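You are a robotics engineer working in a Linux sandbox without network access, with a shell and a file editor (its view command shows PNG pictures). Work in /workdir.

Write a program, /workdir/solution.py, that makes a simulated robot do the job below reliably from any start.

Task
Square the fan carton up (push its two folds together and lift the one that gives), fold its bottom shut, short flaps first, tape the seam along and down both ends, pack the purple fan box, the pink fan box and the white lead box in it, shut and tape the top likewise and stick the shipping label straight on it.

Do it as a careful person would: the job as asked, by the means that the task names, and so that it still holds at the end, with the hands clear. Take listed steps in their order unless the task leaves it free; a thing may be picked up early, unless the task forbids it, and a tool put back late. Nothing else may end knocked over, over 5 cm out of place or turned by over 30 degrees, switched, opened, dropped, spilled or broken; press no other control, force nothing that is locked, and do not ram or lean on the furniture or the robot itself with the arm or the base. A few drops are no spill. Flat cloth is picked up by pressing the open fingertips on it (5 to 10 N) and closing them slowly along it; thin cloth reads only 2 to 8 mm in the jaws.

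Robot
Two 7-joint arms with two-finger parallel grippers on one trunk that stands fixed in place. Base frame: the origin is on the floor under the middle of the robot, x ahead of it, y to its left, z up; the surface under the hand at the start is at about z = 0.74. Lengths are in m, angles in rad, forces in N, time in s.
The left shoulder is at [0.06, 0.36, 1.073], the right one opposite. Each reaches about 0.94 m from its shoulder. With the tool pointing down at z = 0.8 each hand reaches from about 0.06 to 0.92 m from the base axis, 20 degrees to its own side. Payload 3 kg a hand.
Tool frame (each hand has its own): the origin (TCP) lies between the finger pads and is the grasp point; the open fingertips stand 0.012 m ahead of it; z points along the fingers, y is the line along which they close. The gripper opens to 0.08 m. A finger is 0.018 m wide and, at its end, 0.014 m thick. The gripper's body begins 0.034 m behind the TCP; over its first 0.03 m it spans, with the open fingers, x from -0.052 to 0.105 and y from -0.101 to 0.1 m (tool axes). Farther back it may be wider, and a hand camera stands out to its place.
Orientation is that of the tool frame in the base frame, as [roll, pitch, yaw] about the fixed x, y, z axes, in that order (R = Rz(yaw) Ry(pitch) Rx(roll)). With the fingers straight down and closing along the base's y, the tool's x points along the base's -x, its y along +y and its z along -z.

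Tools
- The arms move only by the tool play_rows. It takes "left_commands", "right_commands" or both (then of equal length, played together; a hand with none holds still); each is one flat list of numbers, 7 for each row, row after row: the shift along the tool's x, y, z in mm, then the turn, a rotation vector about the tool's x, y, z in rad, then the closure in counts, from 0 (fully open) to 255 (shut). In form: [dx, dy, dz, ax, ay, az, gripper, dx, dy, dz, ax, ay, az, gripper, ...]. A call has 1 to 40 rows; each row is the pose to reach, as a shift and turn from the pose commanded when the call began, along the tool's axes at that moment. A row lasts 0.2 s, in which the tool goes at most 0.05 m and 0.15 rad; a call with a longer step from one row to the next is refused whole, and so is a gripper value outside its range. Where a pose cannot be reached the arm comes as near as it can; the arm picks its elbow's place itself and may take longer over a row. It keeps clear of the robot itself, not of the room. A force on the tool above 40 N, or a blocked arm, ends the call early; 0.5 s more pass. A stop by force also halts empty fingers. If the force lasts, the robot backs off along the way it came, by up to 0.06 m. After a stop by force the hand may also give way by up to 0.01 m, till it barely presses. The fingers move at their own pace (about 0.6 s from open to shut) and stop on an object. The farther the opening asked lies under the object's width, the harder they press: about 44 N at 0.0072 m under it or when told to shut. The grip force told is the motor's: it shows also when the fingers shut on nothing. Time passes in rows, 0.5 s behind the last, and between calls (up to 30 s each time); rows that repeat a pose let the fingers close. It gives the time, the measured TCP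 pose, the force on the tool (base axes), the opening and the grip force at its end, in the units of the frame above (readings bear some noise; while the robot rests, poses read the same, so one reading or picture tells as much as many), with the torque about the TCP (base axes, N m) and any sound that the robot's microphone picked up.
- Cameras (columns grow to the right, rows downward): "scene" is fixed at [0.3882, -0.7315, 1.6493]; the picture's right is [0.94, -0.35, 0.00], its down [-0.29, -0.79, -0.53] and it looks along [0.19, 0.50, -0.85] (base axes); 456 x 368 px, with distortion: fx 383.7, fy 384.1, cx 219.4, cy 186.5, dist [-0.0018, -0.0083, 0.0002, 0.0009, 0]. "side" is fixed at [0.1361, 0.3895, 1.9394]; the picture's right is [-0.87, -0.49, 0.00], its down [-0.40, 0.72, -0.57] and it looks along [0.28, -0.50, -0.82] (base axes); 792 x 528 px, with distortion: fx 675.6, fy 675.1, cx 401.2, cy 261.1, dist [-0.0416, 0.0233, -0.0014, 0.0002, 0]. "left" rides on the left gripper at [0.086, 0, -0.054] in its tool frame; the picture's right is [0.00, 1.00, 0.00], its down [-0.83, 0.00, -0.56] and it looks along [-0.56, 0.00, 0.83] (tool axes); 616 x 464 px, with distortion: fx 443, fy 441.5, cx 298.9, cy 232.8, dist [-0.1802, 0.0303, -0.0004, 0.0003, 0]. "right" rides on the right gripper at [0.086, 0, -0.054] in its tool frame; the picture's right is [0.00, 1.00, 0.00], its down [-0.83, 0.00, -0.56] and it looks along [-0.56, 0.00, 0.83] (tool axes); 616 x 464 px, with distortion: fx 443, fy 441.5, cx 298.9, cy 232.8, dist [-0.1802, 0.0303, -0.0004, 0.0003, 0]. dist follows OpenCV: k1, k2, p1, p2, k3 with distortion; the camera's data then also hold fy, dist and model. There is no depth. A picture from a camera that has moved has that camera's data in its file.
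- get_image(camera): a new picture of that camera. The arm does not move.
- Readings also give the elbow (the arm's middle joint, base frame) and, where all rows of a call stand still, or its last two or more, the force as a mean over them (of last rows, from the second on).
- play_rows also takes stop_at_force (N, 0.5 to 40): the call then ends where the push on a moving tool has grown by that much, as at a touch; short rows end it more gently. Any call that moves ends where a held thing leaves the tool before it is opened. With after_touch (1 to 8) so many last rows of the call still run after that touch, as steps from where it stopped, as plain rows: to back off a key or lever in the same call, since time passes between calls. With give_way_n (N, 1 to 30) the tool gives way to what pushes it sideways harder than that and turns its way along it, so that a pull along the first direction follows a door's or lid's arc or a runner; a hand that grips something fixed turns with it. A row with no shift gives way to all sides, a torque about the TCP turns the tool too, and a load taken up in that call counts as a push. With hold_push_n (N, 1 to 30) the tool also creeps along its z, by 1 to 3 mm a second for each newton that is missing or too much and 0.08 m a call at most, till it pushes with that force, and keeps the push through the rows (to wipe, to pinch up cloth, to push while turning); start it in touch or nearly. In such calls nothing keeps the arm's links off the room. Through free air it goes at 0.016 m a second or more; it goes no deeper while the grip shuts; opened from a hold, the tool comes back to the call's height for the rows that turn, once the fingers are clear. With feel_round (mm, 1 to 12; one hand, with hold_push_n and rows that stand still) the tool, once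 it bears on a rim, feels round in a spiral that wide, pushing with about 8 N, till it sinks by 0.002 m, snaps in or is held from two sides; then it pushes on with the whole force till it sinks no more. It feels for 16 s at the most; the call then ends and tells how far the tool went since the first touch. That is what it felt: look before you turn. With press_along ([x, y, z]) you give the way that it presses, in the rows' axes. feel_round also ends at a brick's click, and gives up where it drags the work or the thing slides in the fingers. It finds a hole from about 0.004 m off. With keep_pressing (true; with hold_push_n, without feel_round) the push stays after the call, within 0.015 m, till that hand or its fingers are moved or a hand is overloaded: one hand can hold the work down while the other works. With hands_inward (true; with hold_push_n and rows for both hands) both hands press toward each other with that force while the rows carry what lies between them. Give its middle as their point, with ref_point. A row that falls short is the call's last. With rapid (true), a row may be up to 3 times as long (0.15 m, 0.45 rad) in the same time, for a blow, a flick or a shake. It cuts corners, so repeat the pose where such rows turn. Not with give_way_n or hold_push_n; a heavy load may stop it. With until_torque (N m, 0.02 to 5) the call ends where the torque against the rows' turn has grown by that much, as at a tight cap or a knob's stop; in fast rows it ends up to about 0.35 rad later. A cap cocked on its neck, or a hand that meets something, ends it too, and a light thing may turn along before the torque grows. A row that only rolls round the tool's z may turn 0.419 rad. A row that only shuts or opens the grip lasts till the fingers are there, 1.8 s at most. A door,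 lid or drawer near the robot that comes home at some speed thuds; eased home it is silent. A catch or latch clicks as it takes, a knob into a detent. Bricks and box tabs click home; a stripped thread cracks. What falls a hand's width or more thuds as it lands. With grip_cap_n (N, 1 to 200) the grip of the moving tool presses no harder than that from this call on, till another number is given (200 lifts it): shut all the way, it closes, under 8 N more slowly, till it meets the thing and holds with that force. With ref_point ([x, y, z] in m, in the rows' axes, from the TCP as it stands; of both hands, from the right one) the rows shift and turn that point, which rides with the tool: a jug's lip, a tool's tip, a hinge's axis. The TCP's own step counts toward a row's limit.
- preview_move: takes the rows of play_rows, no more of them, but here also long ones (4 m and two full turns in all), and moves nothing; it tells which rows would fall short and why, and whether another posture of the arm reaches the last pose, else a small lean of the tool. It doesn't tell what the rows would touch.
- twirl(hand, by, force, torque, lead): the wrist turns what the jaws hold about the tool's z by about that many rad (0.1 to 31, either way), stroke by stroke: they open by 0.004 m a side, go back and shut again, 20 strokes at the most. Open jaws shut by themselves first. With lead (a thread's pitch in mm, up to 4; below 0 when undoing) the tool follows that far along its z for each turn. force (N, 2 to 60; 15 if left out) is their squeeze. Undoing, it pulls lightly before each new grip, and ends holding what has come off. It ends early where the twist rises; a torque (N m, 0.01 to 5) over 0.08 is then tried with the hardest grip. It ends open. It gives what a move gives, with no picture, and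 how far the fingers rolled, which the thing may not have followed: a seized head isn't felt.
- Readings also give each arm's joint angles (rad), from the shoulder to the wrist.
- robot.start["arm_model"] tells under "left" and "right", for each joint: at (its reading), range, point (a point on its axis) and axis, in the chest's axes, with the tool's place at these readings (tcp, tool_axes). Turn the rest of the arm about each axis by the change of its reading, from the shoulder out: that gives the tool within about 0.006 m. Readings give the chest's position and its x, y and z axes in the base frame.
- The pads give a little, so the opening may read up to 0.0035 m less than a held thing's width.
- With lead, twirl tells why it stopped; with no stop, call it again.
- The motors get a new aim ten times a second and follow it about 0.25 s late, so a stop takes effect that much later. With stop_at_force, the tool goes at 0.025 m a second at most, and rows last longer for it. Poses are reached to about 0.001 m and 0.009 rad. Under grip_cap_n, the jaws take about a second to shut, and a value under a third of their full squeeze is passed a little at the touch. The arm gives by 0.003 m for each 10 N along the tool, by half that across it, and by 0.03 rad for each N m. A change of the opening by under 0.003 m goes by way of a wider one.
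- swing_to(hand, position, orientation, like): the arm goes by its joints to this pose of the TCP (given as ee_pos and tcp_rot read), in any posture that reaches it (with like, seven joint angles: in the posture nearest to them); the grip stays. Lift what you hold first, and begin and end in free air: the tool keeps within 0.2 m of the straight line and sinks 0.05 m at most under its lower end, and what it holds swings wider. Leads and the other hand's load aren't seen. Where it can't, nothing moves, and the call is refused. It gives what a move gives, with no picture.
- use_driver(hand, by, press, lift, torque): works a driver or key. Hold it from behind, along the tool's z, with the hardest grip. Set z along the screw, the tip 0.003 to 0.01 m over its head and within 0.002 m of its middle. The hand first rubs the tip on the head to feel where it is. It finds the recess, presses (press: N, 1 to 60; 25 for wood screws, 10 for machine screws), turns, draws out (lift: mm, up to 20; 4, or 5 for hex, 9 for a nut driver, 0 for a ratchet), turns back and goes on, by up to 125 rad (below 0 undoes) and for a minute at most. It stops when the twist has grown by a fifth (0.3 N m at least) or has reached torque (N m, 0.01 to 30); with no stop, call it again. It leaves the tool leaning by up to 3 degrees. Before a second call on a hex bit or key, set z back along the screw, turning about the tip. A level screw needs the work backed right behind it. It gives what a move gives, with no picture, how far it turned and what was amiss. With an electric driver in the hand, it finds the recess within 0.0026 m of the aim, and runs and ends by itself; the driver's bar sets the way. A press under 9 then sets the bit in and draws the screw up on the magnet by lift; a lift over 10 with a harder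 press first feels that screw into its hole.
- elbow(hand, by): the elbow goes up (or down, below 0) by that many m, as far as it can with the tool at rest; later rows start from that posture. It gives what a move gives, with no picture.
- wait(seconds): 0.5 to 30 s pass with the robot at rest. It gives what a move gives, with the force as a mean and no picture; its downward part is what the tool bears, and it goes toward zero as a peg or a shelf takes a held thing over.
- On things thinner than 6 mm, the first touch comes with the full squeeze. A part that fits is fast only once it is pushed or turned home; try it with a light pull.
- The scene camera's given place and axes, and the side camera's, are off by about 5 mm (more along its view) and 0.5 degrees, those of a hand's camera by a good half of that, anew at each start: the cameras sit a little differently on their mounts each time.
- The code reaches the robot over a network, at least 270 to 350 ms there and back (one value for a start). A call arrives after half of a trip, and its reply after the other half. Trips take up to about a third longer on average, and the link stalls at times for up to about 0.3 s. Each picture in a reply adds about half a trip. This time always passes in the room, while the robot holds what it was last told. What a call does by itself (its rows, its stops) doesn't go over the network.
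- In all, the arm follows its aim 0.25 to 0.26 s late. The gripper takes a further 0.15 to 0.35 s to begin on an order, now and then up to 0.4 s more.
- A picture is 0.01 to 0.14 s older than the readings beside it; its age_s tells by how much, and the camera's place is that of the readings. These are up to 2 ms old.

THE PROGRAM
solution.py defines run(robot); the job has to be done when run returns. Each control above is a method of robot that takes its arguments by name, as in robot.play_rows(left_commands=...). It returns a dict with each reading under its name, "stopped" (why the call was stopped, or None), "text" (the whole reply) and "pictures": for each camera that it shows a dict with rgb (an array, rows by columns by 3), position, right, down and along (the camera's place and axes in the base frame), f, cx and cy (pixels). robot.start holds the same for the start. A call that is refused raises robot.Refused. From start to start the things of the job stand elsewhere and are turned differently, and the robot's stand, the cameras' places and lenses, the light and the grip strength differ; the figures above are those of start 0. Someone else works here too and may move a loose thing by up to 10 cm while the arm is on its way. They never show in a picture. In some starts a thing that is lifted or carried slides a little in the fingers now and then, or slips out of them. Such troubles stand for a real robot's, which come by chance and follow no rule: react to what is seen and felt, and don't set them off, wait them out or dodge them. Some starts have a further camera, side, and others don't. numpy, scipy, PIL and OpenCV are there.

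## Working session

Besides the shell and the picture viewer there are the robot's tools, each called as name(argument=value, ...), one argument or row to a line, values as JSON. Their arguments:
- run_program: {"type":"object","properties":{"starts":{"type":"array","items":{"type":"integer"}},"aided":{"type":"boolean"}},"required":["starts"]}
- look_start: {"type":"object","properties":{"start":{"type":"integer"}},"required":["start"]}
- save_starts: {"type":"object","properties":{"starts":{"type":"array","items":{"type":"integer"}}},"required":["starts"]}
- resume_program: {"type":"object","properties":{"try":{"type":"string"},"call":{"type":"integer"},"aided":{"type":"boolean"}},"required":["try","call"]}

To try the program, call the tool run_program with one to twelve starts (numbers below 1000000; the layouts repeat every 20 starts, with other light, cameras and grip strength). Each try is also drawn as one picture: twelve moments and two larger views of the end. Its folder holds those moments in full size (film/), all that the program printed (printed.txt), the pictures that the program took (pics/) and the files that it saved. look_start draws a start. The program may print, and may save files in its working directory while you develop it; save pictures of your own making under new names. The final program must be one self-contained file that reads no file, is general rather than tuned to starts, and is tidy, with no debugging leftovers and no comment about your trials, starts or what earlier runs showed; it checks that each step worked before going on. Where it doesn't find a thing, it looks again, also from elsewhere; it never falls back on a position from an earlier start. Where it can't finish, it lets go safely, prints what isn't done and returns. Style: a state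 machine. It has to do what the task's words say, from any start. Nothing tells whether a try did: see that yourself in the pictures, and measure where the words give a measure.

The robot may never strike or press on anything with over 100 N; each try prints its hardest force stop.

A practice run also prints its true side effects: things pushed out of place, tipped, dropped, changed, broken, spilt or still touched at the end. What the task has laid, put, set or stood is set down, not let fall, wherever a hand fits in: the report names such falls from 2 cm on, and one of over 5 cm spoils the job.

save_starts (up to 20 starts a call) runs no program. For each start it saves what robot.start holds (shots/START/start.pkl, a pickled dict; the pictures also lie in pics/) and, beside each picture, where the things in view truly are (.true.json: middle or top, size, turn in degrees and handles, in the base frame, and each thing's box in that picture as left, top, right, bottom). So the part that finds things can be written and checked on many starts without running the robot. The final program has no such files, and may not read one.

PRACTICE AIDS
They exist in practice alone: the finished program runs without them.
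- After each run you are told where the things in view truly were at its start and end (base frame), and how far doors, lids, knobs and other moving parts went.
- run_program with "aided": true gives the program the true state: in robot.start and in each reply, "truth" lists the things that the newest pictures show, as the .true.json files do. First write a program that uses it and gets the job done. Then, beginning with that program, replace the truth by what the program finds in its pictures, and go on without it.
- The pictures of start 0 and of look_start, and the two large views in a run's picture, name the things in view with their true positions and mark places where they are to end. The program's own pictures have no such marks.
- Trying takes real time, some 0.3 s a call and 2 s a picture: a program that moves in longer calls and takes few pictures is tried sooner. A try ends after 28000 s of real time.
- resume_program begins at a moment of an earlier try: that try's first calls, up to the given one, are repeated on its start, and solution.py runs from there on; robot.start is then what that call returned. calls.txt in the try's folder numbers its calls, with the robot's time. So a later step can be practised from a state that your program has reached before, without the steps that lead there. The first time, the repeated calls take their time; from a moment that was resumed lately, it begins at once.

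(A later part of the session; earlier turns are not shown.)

```bash
cd /workdir && sed -n 1,460p job.py
```

```text
# ---------------------------------------------------------------------------
# The job
# ---------------------------------------------------------------------------

TAPE_DOWN = 0.051               # how far the tape goes down each end
FIRST_LEAN = -7                 # the gun leans ahead: at first so little that its frame clears the carton's edge,
TOP_LEAN = -15                  # then by this much,
END_LEANS = (-66, -60, -54, -48)    # on the last wall as far as the arm allows, for the jaws bear little twist,
CUT_LEAN = -35                  # and at last so little that its blade meets that wall
JAMMED = 20                     # newtons on a roller that no longer runs along a wall
LABEL_OFFSET = 0.049            # from the seam to the label's middle
BOX_END = {'purple': -1, 'pink': 1, 'white': 0}  # where each box goes: far end, near end, middle
ROOMY = 0.475                   # from the right shoulder to the carton's middle
ASKEW = 205                     # a seam's bearing beyond which the left arm is cramped at the carton's side
CLAMP_ROOM = [(-0.02, -0.1), (0.02, -0.1), (-0.02, -0.19), (0.02, -0.19)]   # what the left hand needs to set it down,
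ROLLER_ROOM = [(-0.12, 0), (-0.15, -0.03), (-0.15, 0.03)]       # what the gun needs beside the far wall,
POKING_ROOM = [(-0.12, -0.08), (-0.195, -0.075), (-0.205, -0.10), (-0.195, -0.12)]     # and the left hand if it pokes there
CLAMP_HEIGHT = 0.018            # from the clamping fingertips to the carton's open end
BOX_SQUEEZE = 20                # newtons; the boxes do not bear the full grip
SQUARING = 'square the carton up'
TRIES = 8                       # how often a state is entered for one step of the job
AFTER_FAILURE = {'make_room': 'survey', 'turn_over': 'check_turned', 'pack': 'check_box', 'recover_gun': 'check_tape',
                 **dict.fromkeys(('stand_up', 'square', 'fold_short', 'fold_long'), 'check_standing'),
                 **dict.fromkeys(('fetch_gun', 'start_tape', 'run_tape', 'end_tape', 'return_gun'), 'recover_gun'),
                 'face_feeder': 'check_label', 'label': 'press_label'}      # any other state is tried again


def chain(stages):
    return [p for stage in stages.values() for p in stage]


def together(*stages):
    """Paths for both hands, from lists of (left, right) poses."""
    return dict(zip(HANDS, map(list, zip(*[pair for stage in stages for pair in stage]))))


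def fingertip_on(point, normal, turn, half_span=FINGER_THICKNESS):
    """The pose in which the fingertips just touch a plane, right over a point of it."""
    standoff = FINGER_WIDTH / 2 * abs(normal @ turn[:, 0]) + half_span * abs(normal @ turn[:, 1])
    return pose(point + normal * standoff, turn, at=(0, 0, TIP))


def flap_face(hinge, inward, angle, radius):
    """A point on the outer face of a flap that is folded in by `angle`, and that face's normal."""
    normal = sin(angle) * Z - cos(angle) * inward
    return hinge + radius * (sin(angle) * inward + cos(angle) * Z) + normal * CARD / 2, normal


def raking(hinge, inward, angle, radius, turn):
    """An open, upright hand that straddles a flap, with the edge of its outer pad on it."""
    outer = -np.sign(turn[:, 1] @ inward) * WIDE_OPEN / 2
    return pose(flap_face(hinge, inward, angle, radius)[0], turn, at=(0, outer, TIP))


def clamping(middle, direction, roll, pitch, up, gap):
    """Open fingertips on both long walls, rolled about the line between them, the wrists raised by `pitch`."""
    across, poses = heading(direction + 90), []
    for sign in (-1, 1):
        flat = pose(middle + Z * up + sign * across * (OUTER_WIDTH + gap), rotation(across, roll) @ axes(-sign * across, -Z), (0, 0, TIP))
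        edge = flat[:3, 3] + flat[:3, 2] * TIP + Z * FINGER_WIDTH / 2
        poses.append(turned(flat, np.cross(sign * across, Z), pitch, edge))
    return poses


def require(condition, complaint):
    if not condition:
        raise Trouble(complaint)


class Job:
    """Each state is a method that does one step, checks it, and returns the next state."""

    def __init__(self, robot):
        self.hands = Hands(robot)
        self.eyes = Eyes(robot, self.hands)
        self.to_do = [SQUARING, 'shut and tape the bottom', *('pack the %s box' % name for name in BOXES),
                      'shut and tape the top', 'stick the label on']
        self.to_pack = list(BOXES)
        self.carton = None
        self.gun_grip, self.handle_widths, self.end_lean, self.weight = GUN_GRIP, None, None, None
        self.holding_down = False   # whether the left hand keeps the flaps shut
        self.put_down = None        # how to be rid of what the hands carry

    # ----- finding things and room -----

    def survey(self):
        self.eyes.survey()
        return self.make_room

    def find_carton(self, guess, flaps=OPEN):
        found, _ = self.eyes.carton(guess, flaps)
        require(found, 'the carton is not standing as it should')
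        self.carton = found

    def footprints(self, *names):
        """Points round these things, or else round all that stands on the table beside the carton."""
        return np.vstack([rim_points(BULK[name], self.eyes.places[name]) for name in names or ('gun', 'label', *self.to_pack)])

    def places_along(self, rim, direction, corner, nearest, wished, farthest, leftmost=-0.12):
        """Places for the carton in a row from the middle to the right, at an x that suits the table."""
        x = np.clip(wished, self.eyes.edge + nearest, self.eyes.edge + farthest)
        return [Carton(x, y, direction(x, y), corner, rim) for y in np.arange(leftmost, -0.42, -0.005)]

    def station(self, rim):
        """A free place where both arms can fold and tape. The seam points at the right shoulder, or past it."""
        others, shoulder = self.footprints(), self.hands.arms['right'].shoulder

        def direction(x, y):
            way = shoulder[:2] - (x, y)
            return bearing(way) % 360 + np.interp(norm(way), [ROOMY - 1e-6, ROOMY, 0.51, 0.62], [16, 7, 0, -13])

        def merit(carton):
            x, y, _ = carton.middle
            distance = min(norm(shoulder[:2] - (x, max(y, shoulder[1]))), ROOMY)
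            areas = [None] if rim > RIM_UPRIGHT else [None, ROLLER_ROOM, POKING_ROOM][:2 + (distance < ROOMY)]
            room = min(carton.room(others, spots) for spots in areas)
            return min(room, 0.02), distance, x, -abs(y - np.interp(x, [0.42, 0.52], [-0.04, -0.14]))

        reaches = np.arange(0.228 if self.to_pack else 0.178, 0.13, -0.014)
        carton = max((option for reach in reaches for option in self.places_along(rim, direction, 90, 0.135, 0.54, reach, -0.04)), key=merit)
        self.hands.home['right'] = (0.48, min(-0.46, carton.middle[1] - 0.30), 1.38)
        return carton

    def packers(self, carton, name):
        """The hands that can pick this box up beside the carton and reach into it."""
        place = self.eyes.places[name]
        if carton.room(rim_points([block(0.08, 0.204, 0), block(0.26, 0.03, 0)], place)) < 0.015:
            return []
        return [hand for hand in HANDS if all(norm(p[:2] - self.hands.arms[hand].shoulder[:2]) < 0.77 for p in (place, carton.middle))]

    def packing_place(self):
        """A free place in line with the table, from which as many of the next boxes as can be are packed."""
        c, tall = self.carton, self.footprints('label', *(name for name in self.to_pack if BOX_END[name]))
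        others = self.footprints() if self.to_pack else np.vstack([self.footprints(), self.label_way()])

        def merit(goal):
            if c.rim == goal.rim:
                room = min(c.towards(goal, share).room(tall) for share in (0.3, 0.5, 0.7))
            else:
                room = goal.room(tall, CLAMP_ROOM)
            return min(goal.room(others), room + 0.018, 0.03), *[bool(self.packers(goal, name)) for name in self.to_pack]

        return max(self.places_along(RIM_UPRIGHT, lambda x, y: 180, 90, 0.13, 0.46, 0.21), key=merit)

    def close_in(self, name, paths_of, clear_of=()):
        """Bring hands to a thing, looking on the way whether it is still there.

        `paths_of(place)` gives each hand's path: where it looks from, where it waits close by, and what follows.
        """
        hands, eyes = self.hands, self.eyes
        doubted, confirmed = np.full(3, np.inf), False
        for _ in range(6):
            last = eyes.places[name]
            paths = paths_of(last)
            hands.prepare(clear_of, **paths)
            if not eyes.spot(name, eyes.shoot(*paths), last, 0.13, 40, 0.8) and not confirmed:
                eyes.search(list(paths)[-1], last, name)
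                confirmed = alike(eyes.places[name], last, 0.008, 3)
            elif alike(eyes.places[name], last, 0.025, 8):
                paths = paths_of(eyes.places[name])
                hands.move(**{hand: path[1] for hand, path in paths.items()}, speed=0.15)
                if eyes.unmoved(name, eyes.shoot(*paths)) or alike(eyes.places[name], doubted, 0.004, 2):
                    return paths
                doubted, confirmed = eyes.places[name], False
                hands.move(**{hand: path[0] for hand, path in paths.items()})
        raise Trouble('cannot get to: %s' % name)

    def make_room(self):
        """Shift the gun, if it leaves the hand no room beside the flat carton's right fold."""
        places = self.eyes.places
        out, along = (self.footprints('gun') - places['flat'][:2]).dot(lying(places['flat'])[:2, :2]).T
        shift = (np.interp(abs(along), [0.11, 0.12, 0.16, 0.17], [0.031, 0.012, 0.012, -1]) + FLAT_HALF - out).max()
        if shift > 0.003:
            self.take_gun()
            self.put_gun(places['gun'] + heading(places['flat'][2]) * (shift + 0.006))
        return self.stand_up

    # ----- squaring up -----

    def standing_up(self, place, push=0.0115, hold=0.003):
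        """Both hands' poses in each stage of opening the flat carton and standing it on its top flaps.

        The left hand comes down over the carton and steps off it, which shoves aside a box that is in its way.
        Each hand aims past its fold: by `push` to make the carton give, and by `hold` to carry it.
        """
        right = heading(place[2])
        foot = lying(place)[:3, 3] + right * (LENGTH - FLAT_HALF)

        def folds(corner, squeeze):
            """Where the folds are, and how the hands lean, when the carton is opened by `corner` on its lowest edge."""
            front = np.degrees(np.arctan2(WIDTH * sin(corner), LENGTH + WIDTH * cos(corner)))
            front *= np.interp(corner, [12, 45], [0, 1])
            end = corner - front
            margin = 0.002 * sin(corner / 2) - squeeze
            left_fold = foot - right * (LENGTH * cos(front) + margin + np.interp(corner, [24, 50], [0.0015, 0]))
            right_fold = foot + right * (WIDTH * cos(end) + margin)
            return (left_fold + Z * (LENGTH * sin(front) + 0.003), np.interp(corner, [12, 36, 81, 135], [-16, 5, 5, 50]),
                    right_fold + Z * (WIDTH * sin(end) + np.interp(corner, [24, 90], [-0.002, 0.002])), front - 12)

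        def grips(left_fold, left_lean, right_fold, right_lean):
            edge = (-FINGER_WIDTH / 2, 0, TIP)
            return (pose(left_fold, leaning(-right, left_lean, -right), edge),
                    pose(right_fold, leaning(right, right_lean, right), edge))

        def opened(*stages):
            return [grips(*folds(*stage)) for stage in stages]

        beside = opened((2, -0.008))
        left_fold, left_lean, right_fold, right_lean = folds(135, hold)
        levelled = [grips(left_fold + Z * 0.07 * s, left_lean + (90 - left_lean) * s,
                          right_fold + Z * 0.07 * s, right_lean + (90 - right_lean) * s) for s in (0.25, 0.5, 0.75, 1)]
        axle = (left_fold + right_fold) / 2 + Z * 0.07
        carry = (self.carton.middle - axle) * [1, 1, 0]
        swivel = wrap(self.carton.direction + 47 - place[2])
        rolled = [[shifted(turned(turned(p, right, -90 * s, axle), Z, swivel * s, axle), carry * s) for p in levelled[-1]]
                  for s in np.linspace(0, 1, 7)[1:]]
        return dict(above=[[shifted(p, Z * height) for p in beside[0]] for height in (0.26, 0.10)],
                    beside=[(shifted(beside[0][0], Z * 0.018 + right * inside), shifted(beside[0][1], Z * 0.018))
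                            for inside in (0.022, -0.002)] + beside,
                    pushed=opened((2, push)),
                    started=opened((4, push), (7, push), (12, push - 0.001), (17, push - 0.0025), (24, push - 0.005), (30, 0.004)),
                    raised=opened((36, 0.002), *[(corner, 0) for corner in np.linspace(42, 132, 16)], (135, hold)),
                    levelled=levelled,
                    rolled=rolled,
                    lowered=[[shifted(p, Z * (TABLE + 0.16 - axle[2])) for p in rolled[-1]]])

    def stand_up(self):
        hands = self.hands
        across = heading(-92)
        others = np.vstack([self.footprints(), self.footprints('label', 'purple', 'pink') + across[:2] * 0.12])
        options = self.places_along(RIM_UPSIDE_DOWN, lambda x, y: 221, 115, 0.13, 0.52, 0.18)
        self.carton = max(options, key=lambda option: min(option.room(others), 0.035))
        hands.opening.update(left=0.04, right=0.04)
        self.close_in('flat', lambda place: together(*self.standing_up(place).values()))
        place, push, hold = self.eyes.places['flat'], 0.0115, 0.003
        inward = dict(left=heading(place[2]), right=-heading(place[2]))

        def play(stage, **options):
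            hands.move(**together(self.standing_up(place, push, hold)[stage]), **options)

        play('beside', speed=0.06)
        play('pushed', speed=0.02, dwell=3)
        push += hands.bear(32, 0.008, **inward)
        play('started', speed=0.025)
        play('raised', speed=0.06, dwell=3)
        hold += hands.bear(7, 0.006, **inward)
        self.put_down = self.lower_carton
        play('levelled', speed=0.06, spin=0.4)
        play('rolled', speed=0.08, spin=0.4)
        play('lowered', speed=0.06)
        hands.touch(2, left=-Z * 0.016, right=-Z * 0.016)
        self.put_down = None
        hands.shift(left=-across * 0.035 + Z * 0.01, right=across * 0.035 + Z * 0.01, speed=0.025)
        hands.shift(left=-across * 0.04 + Z * 0.03, right=across * 0.04 + Z * 0.03, speed=0.04)
        hands.shift(left=-across * 0.03 + Z * 0.1, right=across * 0.03 + Z * 0.1)
        return self.check_standing

    def check_standing(self):
        eyes = self.eyes
        found, flaps = eyes.carton(self.carton, OPEN, *SPRUNG)
        if self.to_do[0] == SQUARING and (not found or eyes.spot('flat', eyes.latest, eyes.places['flat'], 0.15, 40, 0.8)):
            return self.survey
        require(found, 'the carton is not standing as it should')
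        self.carton = found
        if flaps is OPEN or self.to_do[0] == SQUARING:
            return self.square
        self.hands.go_home('right')
        return self.fold_long

    def lower_carton(self):
        """Lower both hands till the carton stands, going on whenever an arm falls short."""
        for _ in range(20):
            drop = min(self.hands.aim[hand][2, 3] for hand in HANDS) - TABLE - 0.03
            with suppress(Trouble):
                self.hands.touch(3, **{hand: -Z * max(drop, 0.001) for hand in HANDS})
                return

    def carry_carton(self, goal):
        """Pinch both long flaps of the open carton, and set it down square at another place."""
        hands, start = self.hands, self.carton
        nearer = np.interp(goal.middle[0], [0.5, 0.64], [0, 0.02])

        def pinches(share, lift):
            c = start.towards(goal, share)
            return [pose(c.point(along, across, LONG_HINGE + FLAP - 0.025 + lift), axes(-Z, c.end), (0, 0, TIP))
                    for along, across in ((nearer - 0.088, -HALF_WIDTH), (nearer + 0.088, HALF_WIDTH))]

        way = [pinches(share, 0.01) for share in np.linspace(0, 1, 7)]
        hands.opening.update(left=0.05, right=0.05)
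        hands.prepare(**together([pinches(0, 0.05), pinches(0, 0)], way, [pinches(1, 0)]))
        hands.move(*pinches(0, 0), speed=0.1)
        hands.grip(left=0, right=0)
        require(all(hands.holds(hand, CARD) for hand in HANDS), 'the flaps were missed')
        self.put_down = self.lower_carton
        hands.move(**together(way), speed=0.08, spin=0.35, dwell=3)
        hands.move(*pinches(1, 0), speed=0.04)
        self.put_down, self.carton = None, goal
        hands.grip(left=0.04, right=0.04)
        hands.shift(left=Z * 0.04, right=Z * 0.04)
        self.find_carton(goal)

    def square(self):
        goal = self.station(self.carton.rim)
        for _ in range(3):
            self.carry_carton(goal)
            if abs(self.carton.corner - 90) < 3:
                break
        require(abs(self.carton.corner - 90) < 6, 'the carton is not square')
        self.to_do = [step for step in self.to_do if step != SQUARING]
        return self.fold_short

    # ----- folding -----

    def fold_short(self):
        """The left hand pokes one short flap in; the right one rakes the other in, and ends holding both down."""
        hands, c = self.hands, self.carton
        end = -c.end if wrap(c.direction - bearing(hands.arms['right'].shoulder - c.middle)) > 11.5 else c.end

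        def poking(angle, away=0):
            """The hand lies over the carton's corner, its narrow side up."""
            radius, aslant = (np.interp(angle, [0, 90], ends) for ends in ((0.045, 0.027), (45, 37)))
            point, normal = flap_face(c.point(0, -0.03, 0) + end * HALF_LENGTH, -end, angle, radius)
            turn = leaning(end * cos(aslant) - c.side * sin(aslant), 64, -end * sin(aslant) - c.side * cos(aslant))
            return fingertip_on(point + normal * away, normal, turn)

        hinge = c.point(0, 0.021, 0) - end * HALF_LENGTH
        anchor = turned(pose(hinge + Z * 0.076, axes(-Z, -c.side), (0, 0, TIP)), np.cross(Z, end), 14, hinge)
        poke = [poking(0, 0.02), *map(poking, (0, 15, 30, 45, 60, 75, 85, 92))]
        rake = [raking(hinge, end, angle, 0.074, leaning(end, np.interp(angle, [0, 60], [14, 0]), -c.side))
                for angle in (0, 15, 30, 45, 60, 75, 88, 98)]
        leant = turned(rake[-1], c.end, -32, c.point(0, 0.021 + FINGER_WIDTH / 2, 0))
        drawn_back = shifted(poke[-1], Z * 0.02 + end * 0.04)
        drawn_back = [drawn_back, shifted(drawn_back, Z * 0.12 - c.side * 0.05)]

        hands.opening.update(left=0, right=WIDE_OPEN)
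        hands.prepare(left=[shifted(poke[0], Z * 0.08 - c.side * 0.06), *poke, *poke[-1:] * len(rake), *drawn_back],
                      right=[anchor @ pose(-Z * 0.05), *[anchor] * len(poke), *rake, leant])
        hands.move(right=anchor, speed=0.1)
        hands.grip(right=0)
        require(hands.holds('right', CARD), 'a short flap was missed')
        hands.move(left=poke[0])
        hands.move(left=poke, speed=0.05)
        hands.grip(right=WIDE_OPEN)
        hands.move(right=rake, speed=0.07)
        hands.move(left=drawn_back, right=leant, speed=0.1)
        return self.fold_long

    def fold_long(self):
        """Fold the long flaps over the short ones; the left hand ends holding them all down."""
        hands, c = self.hands, self.carton

        def poking(angle, away=0):
            point, normal = flap_face(c.point(0.088, -HALF_WIDTH, LONG_HINGE), c.side, angle, 0.068)
            return fingertip_on(point + normal * away, normal, leaning(-c.side, 38, -c.side))

        poke = [shifted(poking(0, 0.02), Z * 0.09), poking(0, 0.02), *map(poking, range(0, 91, 15))]
        lean = np.interp(norm((c.middle - hands.arms['right'].shoulder)[:2]), [0.52, 0.64], [24, 0])
        hinge = c.point(-0.094, HALF_WIDTH, LONG_HINGE + FINGER_WIDTH / 2 * sin(lean))
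        rake = [raking(hinge, -c.side, angle, np.interp(angle, [0, 45, 90], [0.075, 0.07, HALF_WIDTH - 0.04]), leaning(-c.end, lean, c.end))
                for angle in (0, 15, 30, 45, 60, 75, 85, 90)]
        rake[:0] = [shifted(rake[0], c.side * 0.052 + Z * up) for up in (0.05, 0)]
        beside, straddle, aside = self.holds()
        lifted = [shifted(poke[-1], Z * 0.03), shifted(straddle, Z * 0.03)]

        hands.opening.update(left=0, right=WIDE_OPEN)
        hands.prepare(left=poke, later=[*lifted, straddle, aside, beside], clear_of=rake[-1:] + self.tape_path(END_LEANS[-1])[1:-1])
        hands.move(left=poke[1], speed=0.12)
        hands.move(left=poke[1:], speed=0.06)
        if hands.aim['right'][2, 3] < c.point(0, 0, FLAP)[2]:
            drawn_out = shifted(hands.aim['right'], Z * 0.022 + c.side * 0.018)
            hands.move(right=[drawn_out, shifted(drawn_out, Z * 0.113 + c.side * 0.012)], speed=0.1)
        hands.prepare(right=rake, clear_of=[*lifted, straddle])
        hands.move(right=rake[1], speed=0.15)
        hands.move(right=rake[1:], speed=0.07)
        hands.shift(right=-Z * 0.002, speed=0.02)
        hands.move(left=lifted)
        hands.grip(left=WIDE_OPEN)
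        hands.move(left=shifted(straddle, -Z * 0.002), speed=0.04, dwell=2)
        hands.shift(right=Z * 0.05 + c.side * 0.01, dwell=2)
        hands.bear(13, 0.012, left=-Z)
        hands.shift(right=Z * 0.05 + c.side * 0.12)
        self.carton = self.eyes.seam(c)
        self.holding_down = True
        return self.fetch_gun

    def holds(self):
        """The left hand beside the carton; its open fingertips on both long flaps; on the left one, off the tape's way."""
        c = self.carton
        straddle, aside = (fingertip_on(c.point(along, across, LID), Z, leaning(side, lean, side), 0.054) for along, across, side, lean
                           in ((0.06, 0.007, heading(c.direction - 60), 30), (0.03, -0.07, -c.side, 22)))
        return shifted(aside, Z * 0.08 - c.side * 0.06), straddle, aside

    # ----- taping -----

    @staticmethod
    def gun_path(place):
        grip = lying(place) @ pose(ROLLER_FROM_ROLL) @ GUN_GRIP
        return {'right': [grip @ pose((0.03, 0, -0.26)), shifted(grip, Z * 0.07), grip]}

    def take_gun(self):
        hands = self.hands
        hands.opening['right'] = 0.056
        grip = self.close_in('gun', self.gun_path)['right'][-1]
        hands.move(right=grip, speed=0.06)
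        hands.grip(right=0)
        require(hands.holds('right', HANDLE_WIDTH), 'the tape gun was missed')
        self.put_down, self.handle_widths = self.withdraw_gun, self.eyes.handle_widths()
        hands.shift(right=Z * 0.08, speed=0.06)
        hands.load('right', HANDLE_END, np.clip(self.eyes.edge - 0.23, 0, 0.18))   # it is turned over the table, not the floor

    def put_gun(self, place):
        hands = self.hands
        _, above, grip = self.gun_path(place)['right']
        if norm(step_between(hands.aim['right'], above)[0]) > 0.1:
            hands.move(right=self.gun_aloft(), speed=0.15, spin=0.5)
            hands.prepare(right=[above, grip])
        hands.move(right=[above, shifted(grip, Z * 0.02)], speed=0.1)
        hands.touch(5, right=-Z * 0.03)
        hands.grip(right=0.052)
        self.put_down, self.eyes.places['gun'] = None, place
        hands.load('right')
        hands.shift(right=Z * 0.08)

    def withdraw_gun(self):
        """Take the gun off whatever it touches and put it back, if it is still in the hand."""
        hands = self.hands
        if hands.gap('right') > HANDLE_WIDTH / 2:
            hands.shift(right=np.clip(hands.force('right') * 0.003, -0.012, 0.012) * [1, 1, 0] + Z * 0.005, speed=0.04)
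            hands.shift(right=Z * 0.1, speed=0.08)
            self.put_gun(self.eyes.gun_home)

    def fetch_gun(self):
        self.take_gun()
        return self.start_tape

    def gun_pose(self, along, up, lean):
        """The tool, when the roller is at this place on the seam and the handle leans back by `lean`."""
        c = self.carton
        return pose(c.point(along, 0, LID + up), rotation(c.side, -lean) @ axes(c.side, -Z)) @ self.gun_grip

    def gun_aloft(self):
        """The tool at home, with the gun hanging down from it and the handle's end clear of the forearm."""
        side = heading(min(self.carton.direction, 195) + 90)
        return self.hands.at_home('right', rotation(side, -TOP_LEAN) @ axes(side, -Z) @ GUN_GRIP[:3, :3])

    def tape_path(self, end_lean):
        out = OUTER_LENGTH + ROLLER
        stages = ((-out - 0.010, 0.04, TOP_LEAN), (-out - 0.010, -TAPE_DOWN, FIRST_LEAN), (-out, 0, TOP_LEAN),
                  (-0.03, ROLLER, TOP_LEAN), (OUTER_LENGTH, ROLLER, -30), (out, -0.012, end_lean), (out, -TAPE_DOWN, end_lean),
                  (out + 0.02, -0.045, CUT_LEAN), (out + 0.025, -0.02, -30), (out + 0.03, 0.06, -10))
        return [self.gun_aloft(), *(self.gun_pose(*stage) for stage in stages), self.gun_aloft()]

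    def feel_wall(self, along, up, lean):
        """Bring the roller from this place against an end wall. Tells where along the seam it then is."""
        hands = self.hands
        inward = -np.sign(along) * self.carton.end
        hands.move(right=self.gun_pose(along, up, lean), speed=0.06, spin=0.3, dwell=3)
        lever = np.cross(self.carton.point(along, 0, LID + up) - hands.aim['right'][:3, 3], -inward)
```

```bash
cd /workdir && sed -n 460,894p job.py
```

```text
        lever = np.cross(self.carton.point(along, 0, LID + up) - hands.aim['right'][:3, 3], -inward)
        idle, stiffness = hands.torque('right'), GRIP_STIFFNESS / (lever @ lever)

        def push():
            """The torque tells a small push best; but there is none if the roller sticks."""
            return max((hands.torque('right') - idle) @ lever / (lever @ lever), -hands.force('right') @ inward - 2)

        gone = hands.bear(2, 0.028, push, stiffness, right=inward)
        return along - np.sign(along) * (gone - 2 / stiffness)

    def roll_on_wall(self, along, *stages):
        """Roll through these heights and leans, with the wrist twisted as if the wall were so much farther inward.

        The jaws give beyond some torque, which keeps the push even. Tells whether the roller ran through without jamming.
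        """
        for up, lean, beyond in stages:
            tool = self.gun_pose(along - np.sign(along) * 0.002, up, lean)
            lever = np.cross(self.carton.point(along, 0, LID + up) - tool[:3, 3], -np.sign(along) * self.carton.end)
            self.hands.move(right=turned(tool, lever, np.degrees(beyond / norm(lever)), tool[:3, 3]), speed=0.025, spin=0.2, dwell=2)
            if norm(self.hands.force('right') - Z * self.weight) > JAMMED:
                return False
        return True

    def rips(self):
        """How often the tape has been heard coming off the roll, once in every 3 cm, since it last snapped."""
        return ' '.join(self.hands.heard).split('snap')[-1].count('rip')

    def start_tape(self):
        """Stick the tape's end on the far wall and roll it up to the edge."""
        hands = self.hands
        self.gun_grip = GUN_GRIP
        self.end_lean = min(END_LEANS, key=lambda lean: hands.plan(right=self.tape_path(lean))['right'][2] + lean / 12)
        path = self.tape_path(self.end_lean)
        hands.go_home('right')
        hands.move(right=path[0], speed=0.1, spin=0.4)
        hands.prepare(right=path)
        hands.move(right=path[1], dwell=2)
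        pivot = handle_pivot(self.handle_widths, self.eyes.handle_widths())
        require(-4 < pivot < 8, 'the tape gun has slid in the fingers')
        self.gun_grip = GUN_GRIP @ pose(turn=rotation(Y, -pivot * (pivot > 1.1)))
        if self.holding_down:
            hands.bear(13, 0.012, left=-Z)
        hands.move(right=self.tape_path(self.end_lean)[1:3], speed=0.08, dwell=3)
        self.weight = hands.force('right')[2]
        for firmness in (1, 1.4, 1.8):
            hands.heard.clear()
            wall = self.feel_wall(-OUTER_LENGTH - ROLLER - 0.008, -TAPE_DOWN, FIRST_LEAN)
            self.roll_on_wall(wall, (-TAPE_DOWN, FIRST_LEAN, 0.007 * firmness), (-0.034, -10, 0.009 * firmness),
                              (-0.012, TOP_LEAN, 0.011 * firmness))
            if self.rips() > 1:
                break
            hands.move(right=self.gun_pose(wall - 0.012, -0.012, TOP_LEAN), speed=0.04)
        require(self.rips(), 'the tape did not take')
        c = self.carton
        self.carton = Carton(*c.point(wall + OUTER_LENGTH + ROLLER, 0, 0)[:2], c.direction, c.corner, c.rim)
        return self.run_tape

    def run_tape(self):
        """Roll the tape along the seam; half way, the left hand steps aside."""
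        hands = self.hands

        def roll(depth, *stages):
            for along, lean in stages:
                hands.move(right=self.gun_pose(along, ROLLER - depth, lean), speed=0.04, spin=0.3, dwell=2)
                depth += hands.bear(8, 0.025, lambda: hands.force('right')[2] - self.weight, right=-Z)
            return depth

        hands.move(right=[self.gun_pose(-OUTER_LENGTH - ROLLER + 0.007, 0, TOP_LEAN),
                          self.gun_pose(-OUTER_LENGTH - ROLLER + 0.010, 0.012, TOP_LEAN)], speed=0.03)
        sunk = roll(0, (-OUTER_LENGTH + 0.008, TOP_LEAN), (-0.07, TOP_LEAN), (-0.03, TOP_LEAN))
        require(self.rips() > 3, 'the tape did not follow the seam')
        if self.holding_down:
            aside = self.holds()[-1]
            hands.move(left=[shifted(hands.aim['left'], Z * 0.03), shifted(aside, Z * 0.03), shifted(aside, Z * 0.005)], dwell=2)
            hands.bear(14, 0.017, left=-Z)
        roll(sunk, (0.05, -18), (OUTER_LENGTH - 0.008, -28))
        return self.end_tape

    def end_tape(self):
        """Roll the tape down the near wall and cut it."""
        hands, lean = self.hands, self.end_lean
        off_wall = OUTER_LENGTH + ROLLER + 0.007
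        hands.move(right=[self.gun_pose(OUTER_LENGTH + 0.014, 0.011, -38), self.gun_pose(off_wall, -0.003, lean)], speed=0.03, spin=0.3)
        hands.heard.clear()
        top, firmness = -0.012, 1
        for _ in range(5):
            wall = self.feel_wall(off_wall, top, lean)
            stages = np.linspace((top, lean, 0.006 * firmness), (-TAPE_DOWN, lean, 0.01 * firmness), 7)
            if not self.roll_on_wall(wall, *stages):
                top -= 0.007
            elif self.rips() > 1 or firmness > 1.5:
                break
            else:
                firmness += 0.4
            hands.shift(right=self.carton.end * 0.02, speed=0.04)
        self.roll_on_wall(wall, (-TAPE_DOWN, CUT_LEAN, 0.004))
        hands.move(right=self.tape_path(lean)[-4:-1], speed=0.06, spin=0.4)
        require('snap' in hands.heard, 'the tape was not cut')
        if self.holding_down:
            hands.move(left=[shifted(hands.aim['left'], Z * 0.04), self.holds()[0]])
            self.holding_down = False
        hands.park('left')
        return self.return_gun

    def return_gun(self):
        self.put_gun(self.eyes.gun_home)
        return self.check_tape

    def recover_gun(self):
        """Find the gun wherever it has got to, and lay it in its place again."""
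        attitude = self.eyes.gun_attitude()
        if attitude != 'upright':
            {'on edge': self.topple_gun, 'overturned': self.flip_gun}[attitude]()
            return self.recover_gun
        if not self.holding_down and not alike(self.eyes.places['gun'], self.eyes.gun_home, 0.03, 15):
            self.take_gun()
            self.put_gun(self.eyes.gun_home)
        return self.check_tape

    def topple_gun(self):
        """Tip the gun off its edge, by the top of its roll."""
        place = self.eyes.places['handle']
        turn = axes(-Z, heading(place[2] + 90))
        stroke = [pose(placed((HANDLE_TO_ROLL, aside, up), lying(place)), turn, (0, 0, TIP))
                  for aside, up in ((-0.09, 0.16), (-0.09, 0.092), (0.025, 0.1), (0.025, 0.18))]
        self.hands.opening['right'] = 0
        self.hands.prepare(right=stroke)
        require(not self.hands.move(right=stroke[1], speed=0.025, stop_at_force=6), 'no room beside the tape gun')
        self.hands.move(right=stroke[2:], speed=0.06)

    def flip_gun(self):
        """Raise the gun by the end of its handle till it hangs in the fingers, turn it round, and lay it down again."""
        hands, back = self.hands, heading(225)
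        end = np.array([self.eyes.edge + 0.07, self.eyes.gun_home[1] - 0.10, TABLE + 0.045])

        def lifting(place):
            behind = -heading(place[2])
            nose, tail = placed([(GUN_NOSE, 0, 0), (GUN_TAIL + 0.017, 0, 0.02)] + X * HANDLE_TO_ROLL, lying(place))
            pinch, slanted = (pose(nose + rotation(np.cross(behind, Z), angle) @ (tail - nose), leaning(behind, lean, behind))
                              for angle, lean in ((0, -15), (45, 0)))
            return {'right': [shifted(pinch, Z * 0.27), shifted(pinch, Z * 0.1), pinch, slanted, shifted(slanted, Z * 0.11)]}

        def laying(top):
            """Down an arc that is wider than the gun is long, so that its nose trails on the table and cannot jam."""
            return [pose(end - back * 0.33 * (1 - cos(angle)) + Z * (top - end[2]) * sin(angle), leaning(back, min(25, angle / 2), -back))
                    for angle in range(90, -1, -10)]

        hands.opening['right'] = 0.056
        pinch, *lift = self.close_in('handle', lifting)['right'][2:]
        require(not hands.move(right=pinch, speed=0.025, stop_at_force=8), 'no room over the tape gun')
        hands.grip(right=0, squeeze=14)
        require(hands.holds('right', HANDLE_WIDTH), 'the tape gun was missed')
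        self.eyes.places['gun'] = self.eyes.gun_home
        hands.move(right=lift, speed=0.08)
        hands.prepare(right=laying(TABLE + 0.335))
        hands.touch(3, right=back * 0.02 - Z * 0.06)
        hands.move(right=laying(hands.aim['right'][2, 3])[1:], speed=0.06)
        hands.touch(4, right=-Z * 0.025)
        hands.grip(right=0.052)
        hands.shift(right=Z * 0.1)

    def check_tape(self):
        if self.holding_down:
            return self.fetch_gun
        self.find_carton(self.carton, SHUT)
        if not self.eyes.taped(self.carton):
            return self.fetch_gun
        self.to_do.pop(0)
        return self.turn_over if self.to_pack else self.face_feeder

    # ----- turning over -----

    def carry_clamped(self, goal, holds):
        """Clamp the shut carton, take it through these holds (middle, direction, roll, pitch) and set it down at the goal."""
        hands = self.hands
        approach = [clamping(*holds[0], up, 0.015) for up in (0.13, 0)]
        carried = [clamping(*hold, 0, -0.004) for hold in holds[:-1]] + [clamping(*holds[-1], 0.008, -0.004)]
        released = [clamping(*holds[-1], up, gap) for up, gap in ((0, 0.012), (0.03, 0.03), (0.16, 0.05))]

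        hands.opening.update(left=WIDE_OPEN, right=WIDE_OPEN)
        hands.prepare(**together(approach, carried, released))
        hands.move(**together(approach), speed=0.12)
        hands.move(*carried[0], speed=0.025, dwell=2)
        across = heading(holds[0][1] + 90)
        require((hands.force('right') - hands.force('left')) @ across > 6, 'the carton is not clamped')
        self.put_down = self.lower_carton
        hands.move(**together(carried), speed=0.07, spin=0.45)
        hands.touch(3, left=-Z * 0.016, right=-Z * 0.016)
        self.put_down, self.carton = None, goal
        hands.move(**together(released), speed=0.08)

    def line_up(self):
        """Take the shut carton, as it stands, to a free place in line with the table; over the boxes, if it is empty."""
        c, lift = self.carton, 0.09 if self.to_pack else 0
        goal = Carton(*self.packing_place().place, c.rim)
        way = [(c, 0), *((c.towards(goal, share), lift) for share in np.linspace(0, 1, 7)), (goal, 0)]
        self.carry_clamped(goal, [(on.point(0, 0, up - CLAMP_HEIGHT), on.direction, 0, 80) for on, up in way])
        self.find_carton(goal, SHUT)

    def turn_over(self):
        if self.carton.direction > ASKEW:
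            self.line_up()
        c, goal = self.carton, self.packing_place()
        start, end = c.point(0, 0, CLAMP_HEIGHT - WALL), goal.point(0, 0, -CLAMP_HEIGHT)
        aloft = np.array([*end[:2], TABLE + 0.225])
        lifted = [(start + (aloft - start) * [s, s, 1], c.direction + (goal.direction - c.direction) * s, 0, 45 * (1 - s * s))
                  for s in np.linspace(0, 1, 11)]
        rolled = [(aloft, goal.direction, roll, 0) for roll in np.linspace(0, -180, 13)[1:]]
        lowered = [(aloft + (end - aloft) * s, goal.direction, -180, 31 * min(1, 2 * s)) for s in np.linspace(0, 1, 7)[1:]]
        self.carry_clamped(goal, [(start, c.direction, 0, 45), *lifted, *rolled, *lowered])
        return self.check_turned

    def check_turned(self):
        upright = self.carton.rim == RIM_UPRIGHT
        self.find_carton(self.carton, OPEN if upright else SHUT)
        return self.pack if upright else self.turn_over

    # ----- packing -----

    def packing(self, name, place, flip, camera):
        """The stages of putting a box in the carton, across it, with the camera to the left (-1) or right (1).

        The hand only fits in the middle. From there a fan box is shoved towards its end: by rolling the open hand,
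        then with shut fingers behind it, and at last by opening them.
        """
        c, towards = self.carton, BOX_END[name]
        length, width, height = BOXES[name]
        grip = height - (0.022 if towards else 0.011)
        hold = (min(0.02, length / 5), 0, TIP)
        floor, tallest = CARD / 2 - WALL, BOXES['pink'][2]
        pick = pose(lying(place)[:3, 3] + Z * grip, axes(-Z, heading(place[2] + flip)), hold)

        def carried(along, up):
            return pose(c.point(along * towards, 0, up), axes(-Z, camera * c.side), hold)

        def inside(along, up, roll, pad=0):
            """The fingertips, or the pad this far behind their middle, over the boxes' tops; the wrist rolled back."""
            turn = rotation(np.cross(c.end, Z), towards * roll) @ leaning(-camera * c.side, 10, camera * c.side)
            behind = -towards * np.sign(turn[:, 1] @ c.end) * pad
            return pose(c.point(along * towards, 0, floor + tallest + up), turn, (0, behind, TIP))

        over, rest = carried(0, FLAP + 0.025 + grip), floor + max(grip, tallest - 0.043)
        stages = dict(reach=[pick @ pose((0.07, 0, -0.25)), shifted(pick, Z * 0.055)],
                      pick=[pick],
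                      carry=[shifted(pick, Z * (over[2, 3] - pick[2, 3])), over],
                      lower=[carried(0, rest + 0.02)])
        if towards:
            pad = width / 2 + 0.005
            stages.update(shove=[inside(-pad, -0.016, 0, pad), inside(0.011, -0.013, 19, pad), inside(0.007, 0.012, 17, pad),
                                 inside(0, 0.014, 0)],
                          behind=[inside(-0.019, 0.008, -10)],
                          push=[inside(-0.019, -0.016, -10), inside(0.011, -0.016, 0)],
                          leave=[inside(0, -0.010, 0), carried(0, floor + tallest + 0.03), over])
        else:
            stages.update(leave=[over])
        return stages

    def pack(self):
        hands, name = self.hands, self.to_pack[0]
        width = BOXES[name][1]

        def put_back():
            if hands.gap(hand) > width / 2:
                high, above = stages['carry'][hand][0], stages['reach'][hand][-1]
                hands.move(**{hand: [shifted(hands.aim[hand], Z * (high - hands.aim[hand])[2, 3]), high, above]}, speed=0.1)
                hands.touch(3, **{hand: -Z * 0.06})

        def path_of(place, flip, camera):
            require(self.packers(self.carton, name) or not packers, 'the %s box is no longer within easy reach' % name)
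            return chain(self.packing(name, place, flip, camera))

        if not self.packers(self.carton, name):
            self.carry_carton(self.packing_place())
        packers = self.packers(self.carton, name)
        ways = product(packers or HANDS, (0, 180), (-1, 1))
        hand, flip, camera = min(ways, key=lambda way: hands.strain(way[0], path_of(self.eyes.places[name], *way[1:])))
        hands.park(other(hand))
        hands.opening[hand] = width + 0.02
        self.close_in(name, lambda place: {hand: path_of(place, flip, camera)})
        stages = {key: {hand: stage} for key, stage in self.packing(name, self.eyes.places[name], flip, camera).items()}
        hands.move(**stages['pick'], speed=0.025, stop_at_force=8)
        hands.grip(**{hand: 0}, squeeze=BOX_SQUEEZE)
        require(hands.holds(hand, width), 'the %s box was missed' % name)
        self.put_down = put_back
        hands.move(**stages['carry'], speed=0.15)
        require(not hands.move(**stages['lower'], speed=0.025, stop_at_force=8), 'the %s box does not go in' % name)
        hands.touch(3, **{hand: -Z * (0.028 if BOX_END[name] else 0.022)})
        self.put_down = None
        hands.grip(**{hand: width + 0.01})
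        if BOX_END[name]:
            hands.move(**stages['shove'], speed=0.03, spin=0.3)
            hands.grip(**{hand: 0})
            hands.move(**stages['behind'], speed=0.04, dwell=2)
            require(not hands.touch(4, **{hand: -Z * 0.024}), 'the %s box was not shoved aside' % name)
            hands.move(**stages['push'], speed=0.03, spin=0.3)
            hands.grip(**{hand: 0.04})
            hands.grip(**{hand: 0.072})
            hands.grip(**{hand: 0.03})
        hands.move(**stages['leave'], speed=0.1)
        return self.check_box

    def check_box(self):
        name = self.to_pack[0]
        self.find_carton(self.carton)
        if self.eyes.inside(self.carton, name, BOX_END[name]):
            self.to_pack.pop(0)
            self.to_do.pop(0)
        return self.pack if self.to_pack else self.square

    # ----- labelling -----

    def face_feeder(self):
        """Move the carton where it is out of the way to the label, and where both hands have room at its near end."""
        if self.carton.direction > ASKEW or self.carton.room(self.label_way()) < 0.02:
            self.line_up()
        return self.label

    def label_way(self):
        return rim_points([LABEL_WAY], self.eyes.places['label'])

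    def labelling(self, place, skew):
        """The stages in which the left hand peels the label off by its free end and lays it on a long flap, far end first."""
        c, free_end = self.carton, heading(place[2])

        def pinching(point, behind, pitch):
            """The fingertips on this point of a label that slopes down ahead, at an angle of `skew` to its length."""
            in_line = axes(-behind * cos(pitch) - Z * sin(pitch), np.cross(behind, Z))
            return pose(point, in_line @ rotation(Y, skew), (0, 0, TIP))

        def laying(angle, pitch, up=0):
            return pinching(c.point(-0.049 + 0.096 * cos(angle), -LABEL_OFFSET, LID + 0.096 * sin(angle) + up), c.end, pitch)

        pinch = pinching(lying(place)[:3, 3] + free_end * (LABEL_LENGTH / 2 - 0.015) + Z * (FEEDER_HEIGHT + 0.003), free_end, 36)
        laid = laying(19, 46)
        return dict(reach=[shifted(pinch @ pose(-Z * 0.10), Z * 0.13), shifted(pinch, free_end * 0.04 + Z * 0.05)],
                    pinch=[shifted(pinch, free_end * 0.035), pinch],
                    peel=[shifted(pinch, Z * 0.105 - free_end * 0.037), shifted(pinch, Z * 0.17 - free_end * 0.02)],
                    carry=[laying(49, 36, 0.07), laying(49, 36, 0.01)],
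                    lay=[laying(49, 36, 0.002), laying(40, 38), laying(30, 42), laid],
                    leave=[shifted(laid, c.end * 0.045), shifted(laid, c.end * 0.045 + Z * 0.04 - c.side * 0.04),
                           shifted(laid, Z * 0.08 - c.side * 0.15)])

    def dabs(self):
        """The right hand on its way to the label, and then over each spot at which it presses that down."""
        c = self.carton
        away = unit(c.side * 1.4 - c.end)
        spots = [fingertip_on(c.point(along, -LABEL_OFFSET, LID + 0.008), Z, leaning(away, 26, away))
                 for along in np.linspace(-0.044, 0.046, 6)]
        return [shifted(spots[0], c.side * 0.12 + Z * 0.06), *spots]

    def dab(self, above):
        self.hands.move(right=above, speed=0.08)
        require(self.hands.touch(6, right=-Z * 0.018), 'the lid was not felt')
        self.hands.bear(12, 0.008, right=-Z)

    def label(self):
        """Lay the label on the carton; the right hand pins its far end while the left one comes off the glue."""
        hands, eyes, dabs = self.hands, self.eyes, self.dabs()
        hands.opening.update(left=0.032, right=0)
        skew = min((0, 15, 30), key=lambda skew: hands.strain('left', chain(self.labelling(eyes.places['label'], skew))) + skew / 100)
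        hands.park('right')
        self.close_in('label', lambda place: {'left': chain(self.labelling(place, skew))}, clear_of=dabs[1:])
        stages = self.labelling(eyes.places['label'], skew)
        hands.move(left=stages['pinch'], speed=0.05)
        hands.grip(left=0.010)
        hands.shift(left=Z * 0.010, speed=0.04)
        hands.grip(left=0)
        hands.move(left=stages['peel'], speed=0.04)
        hands.go_home('right')
        hands.move(left=stages['carry'], speed=0.12)
        hands.move(left=stages['lay'], speed=0.03)
        hands.prepare(right=dabs)
        self.dab(dabs[1])
        hands.grip(left=0.024)
        hands.move(left=stages['leave'], speed=0.04)
        hands.go_home('left')
        hands.move(right=[dabs[1], dabs[0]], speed=0.08)
        return self.press_label

    def press_label(self):
        hands, dabs = self.hands, self.dabs()
        hands.opening['right'] = 0
        hands.prepare(right=dabs)
        for above in dabs[1:]:
            self.dab(above)
            hands.move(right=above, speed=0.04)
        hands.shift(right=Z * 0.08)
        return self.check_label

    def check_label(self):
        self.find_carton(self.carton, SHUT)
        askew = self.eyes.label_on(self.carton, -LABEL_OFFSET)
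        if askew is None:
            return self.face_feeder
        self.to_do = ['straighten the label'] if abs(askew) > 8 else []
        return None

    # ----- after a failure -----

    def let_go(self):
        """Set down what is carried, and take the hands up and away; but not one that keeps the flaps shut."""
        hands = self.hands
        free = ['right'] if self.holding_down else HANDS
        hands.settle(*free)
        if self.put_down:
            self.put_down()
        self.put_down = None
        hands.load('right')
        hands.grip(**{hand: min(hands.gap(hand) + 0.016, WIDE_OPEN) for hand in free})
        hands.retreat(*free)


def attempt(action):
    """What the action returns, and whether it ran to its end."""
    try:
        return action(), True
    except Exception as trouble:
        print('  %s failed: %s' % (action.__name__, trouble))
        return None, False


def run(robot):
    job = Job(robot)
    state, entered = job.survey, Counter()
    while state and entered[state, job.to_do[0]] < TRIES:
        print(state.__name__)
        entered[state, job.to_do[0]] += 1
        following, worked = attempt(state)
        if not worked and any(attempt(job.let_go)[1] for _ in range(TRIES)):
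            following = getattr(job, AFTER_FAILURE.get(state.__name__, state.__name__))
        state = following
    if job.to_do:
        job.holding_down = False
        attempt(job.let_go)
    print('Not done: %s.' % '; '.join(job.to_do) if job.to_do else 'All done.')
```

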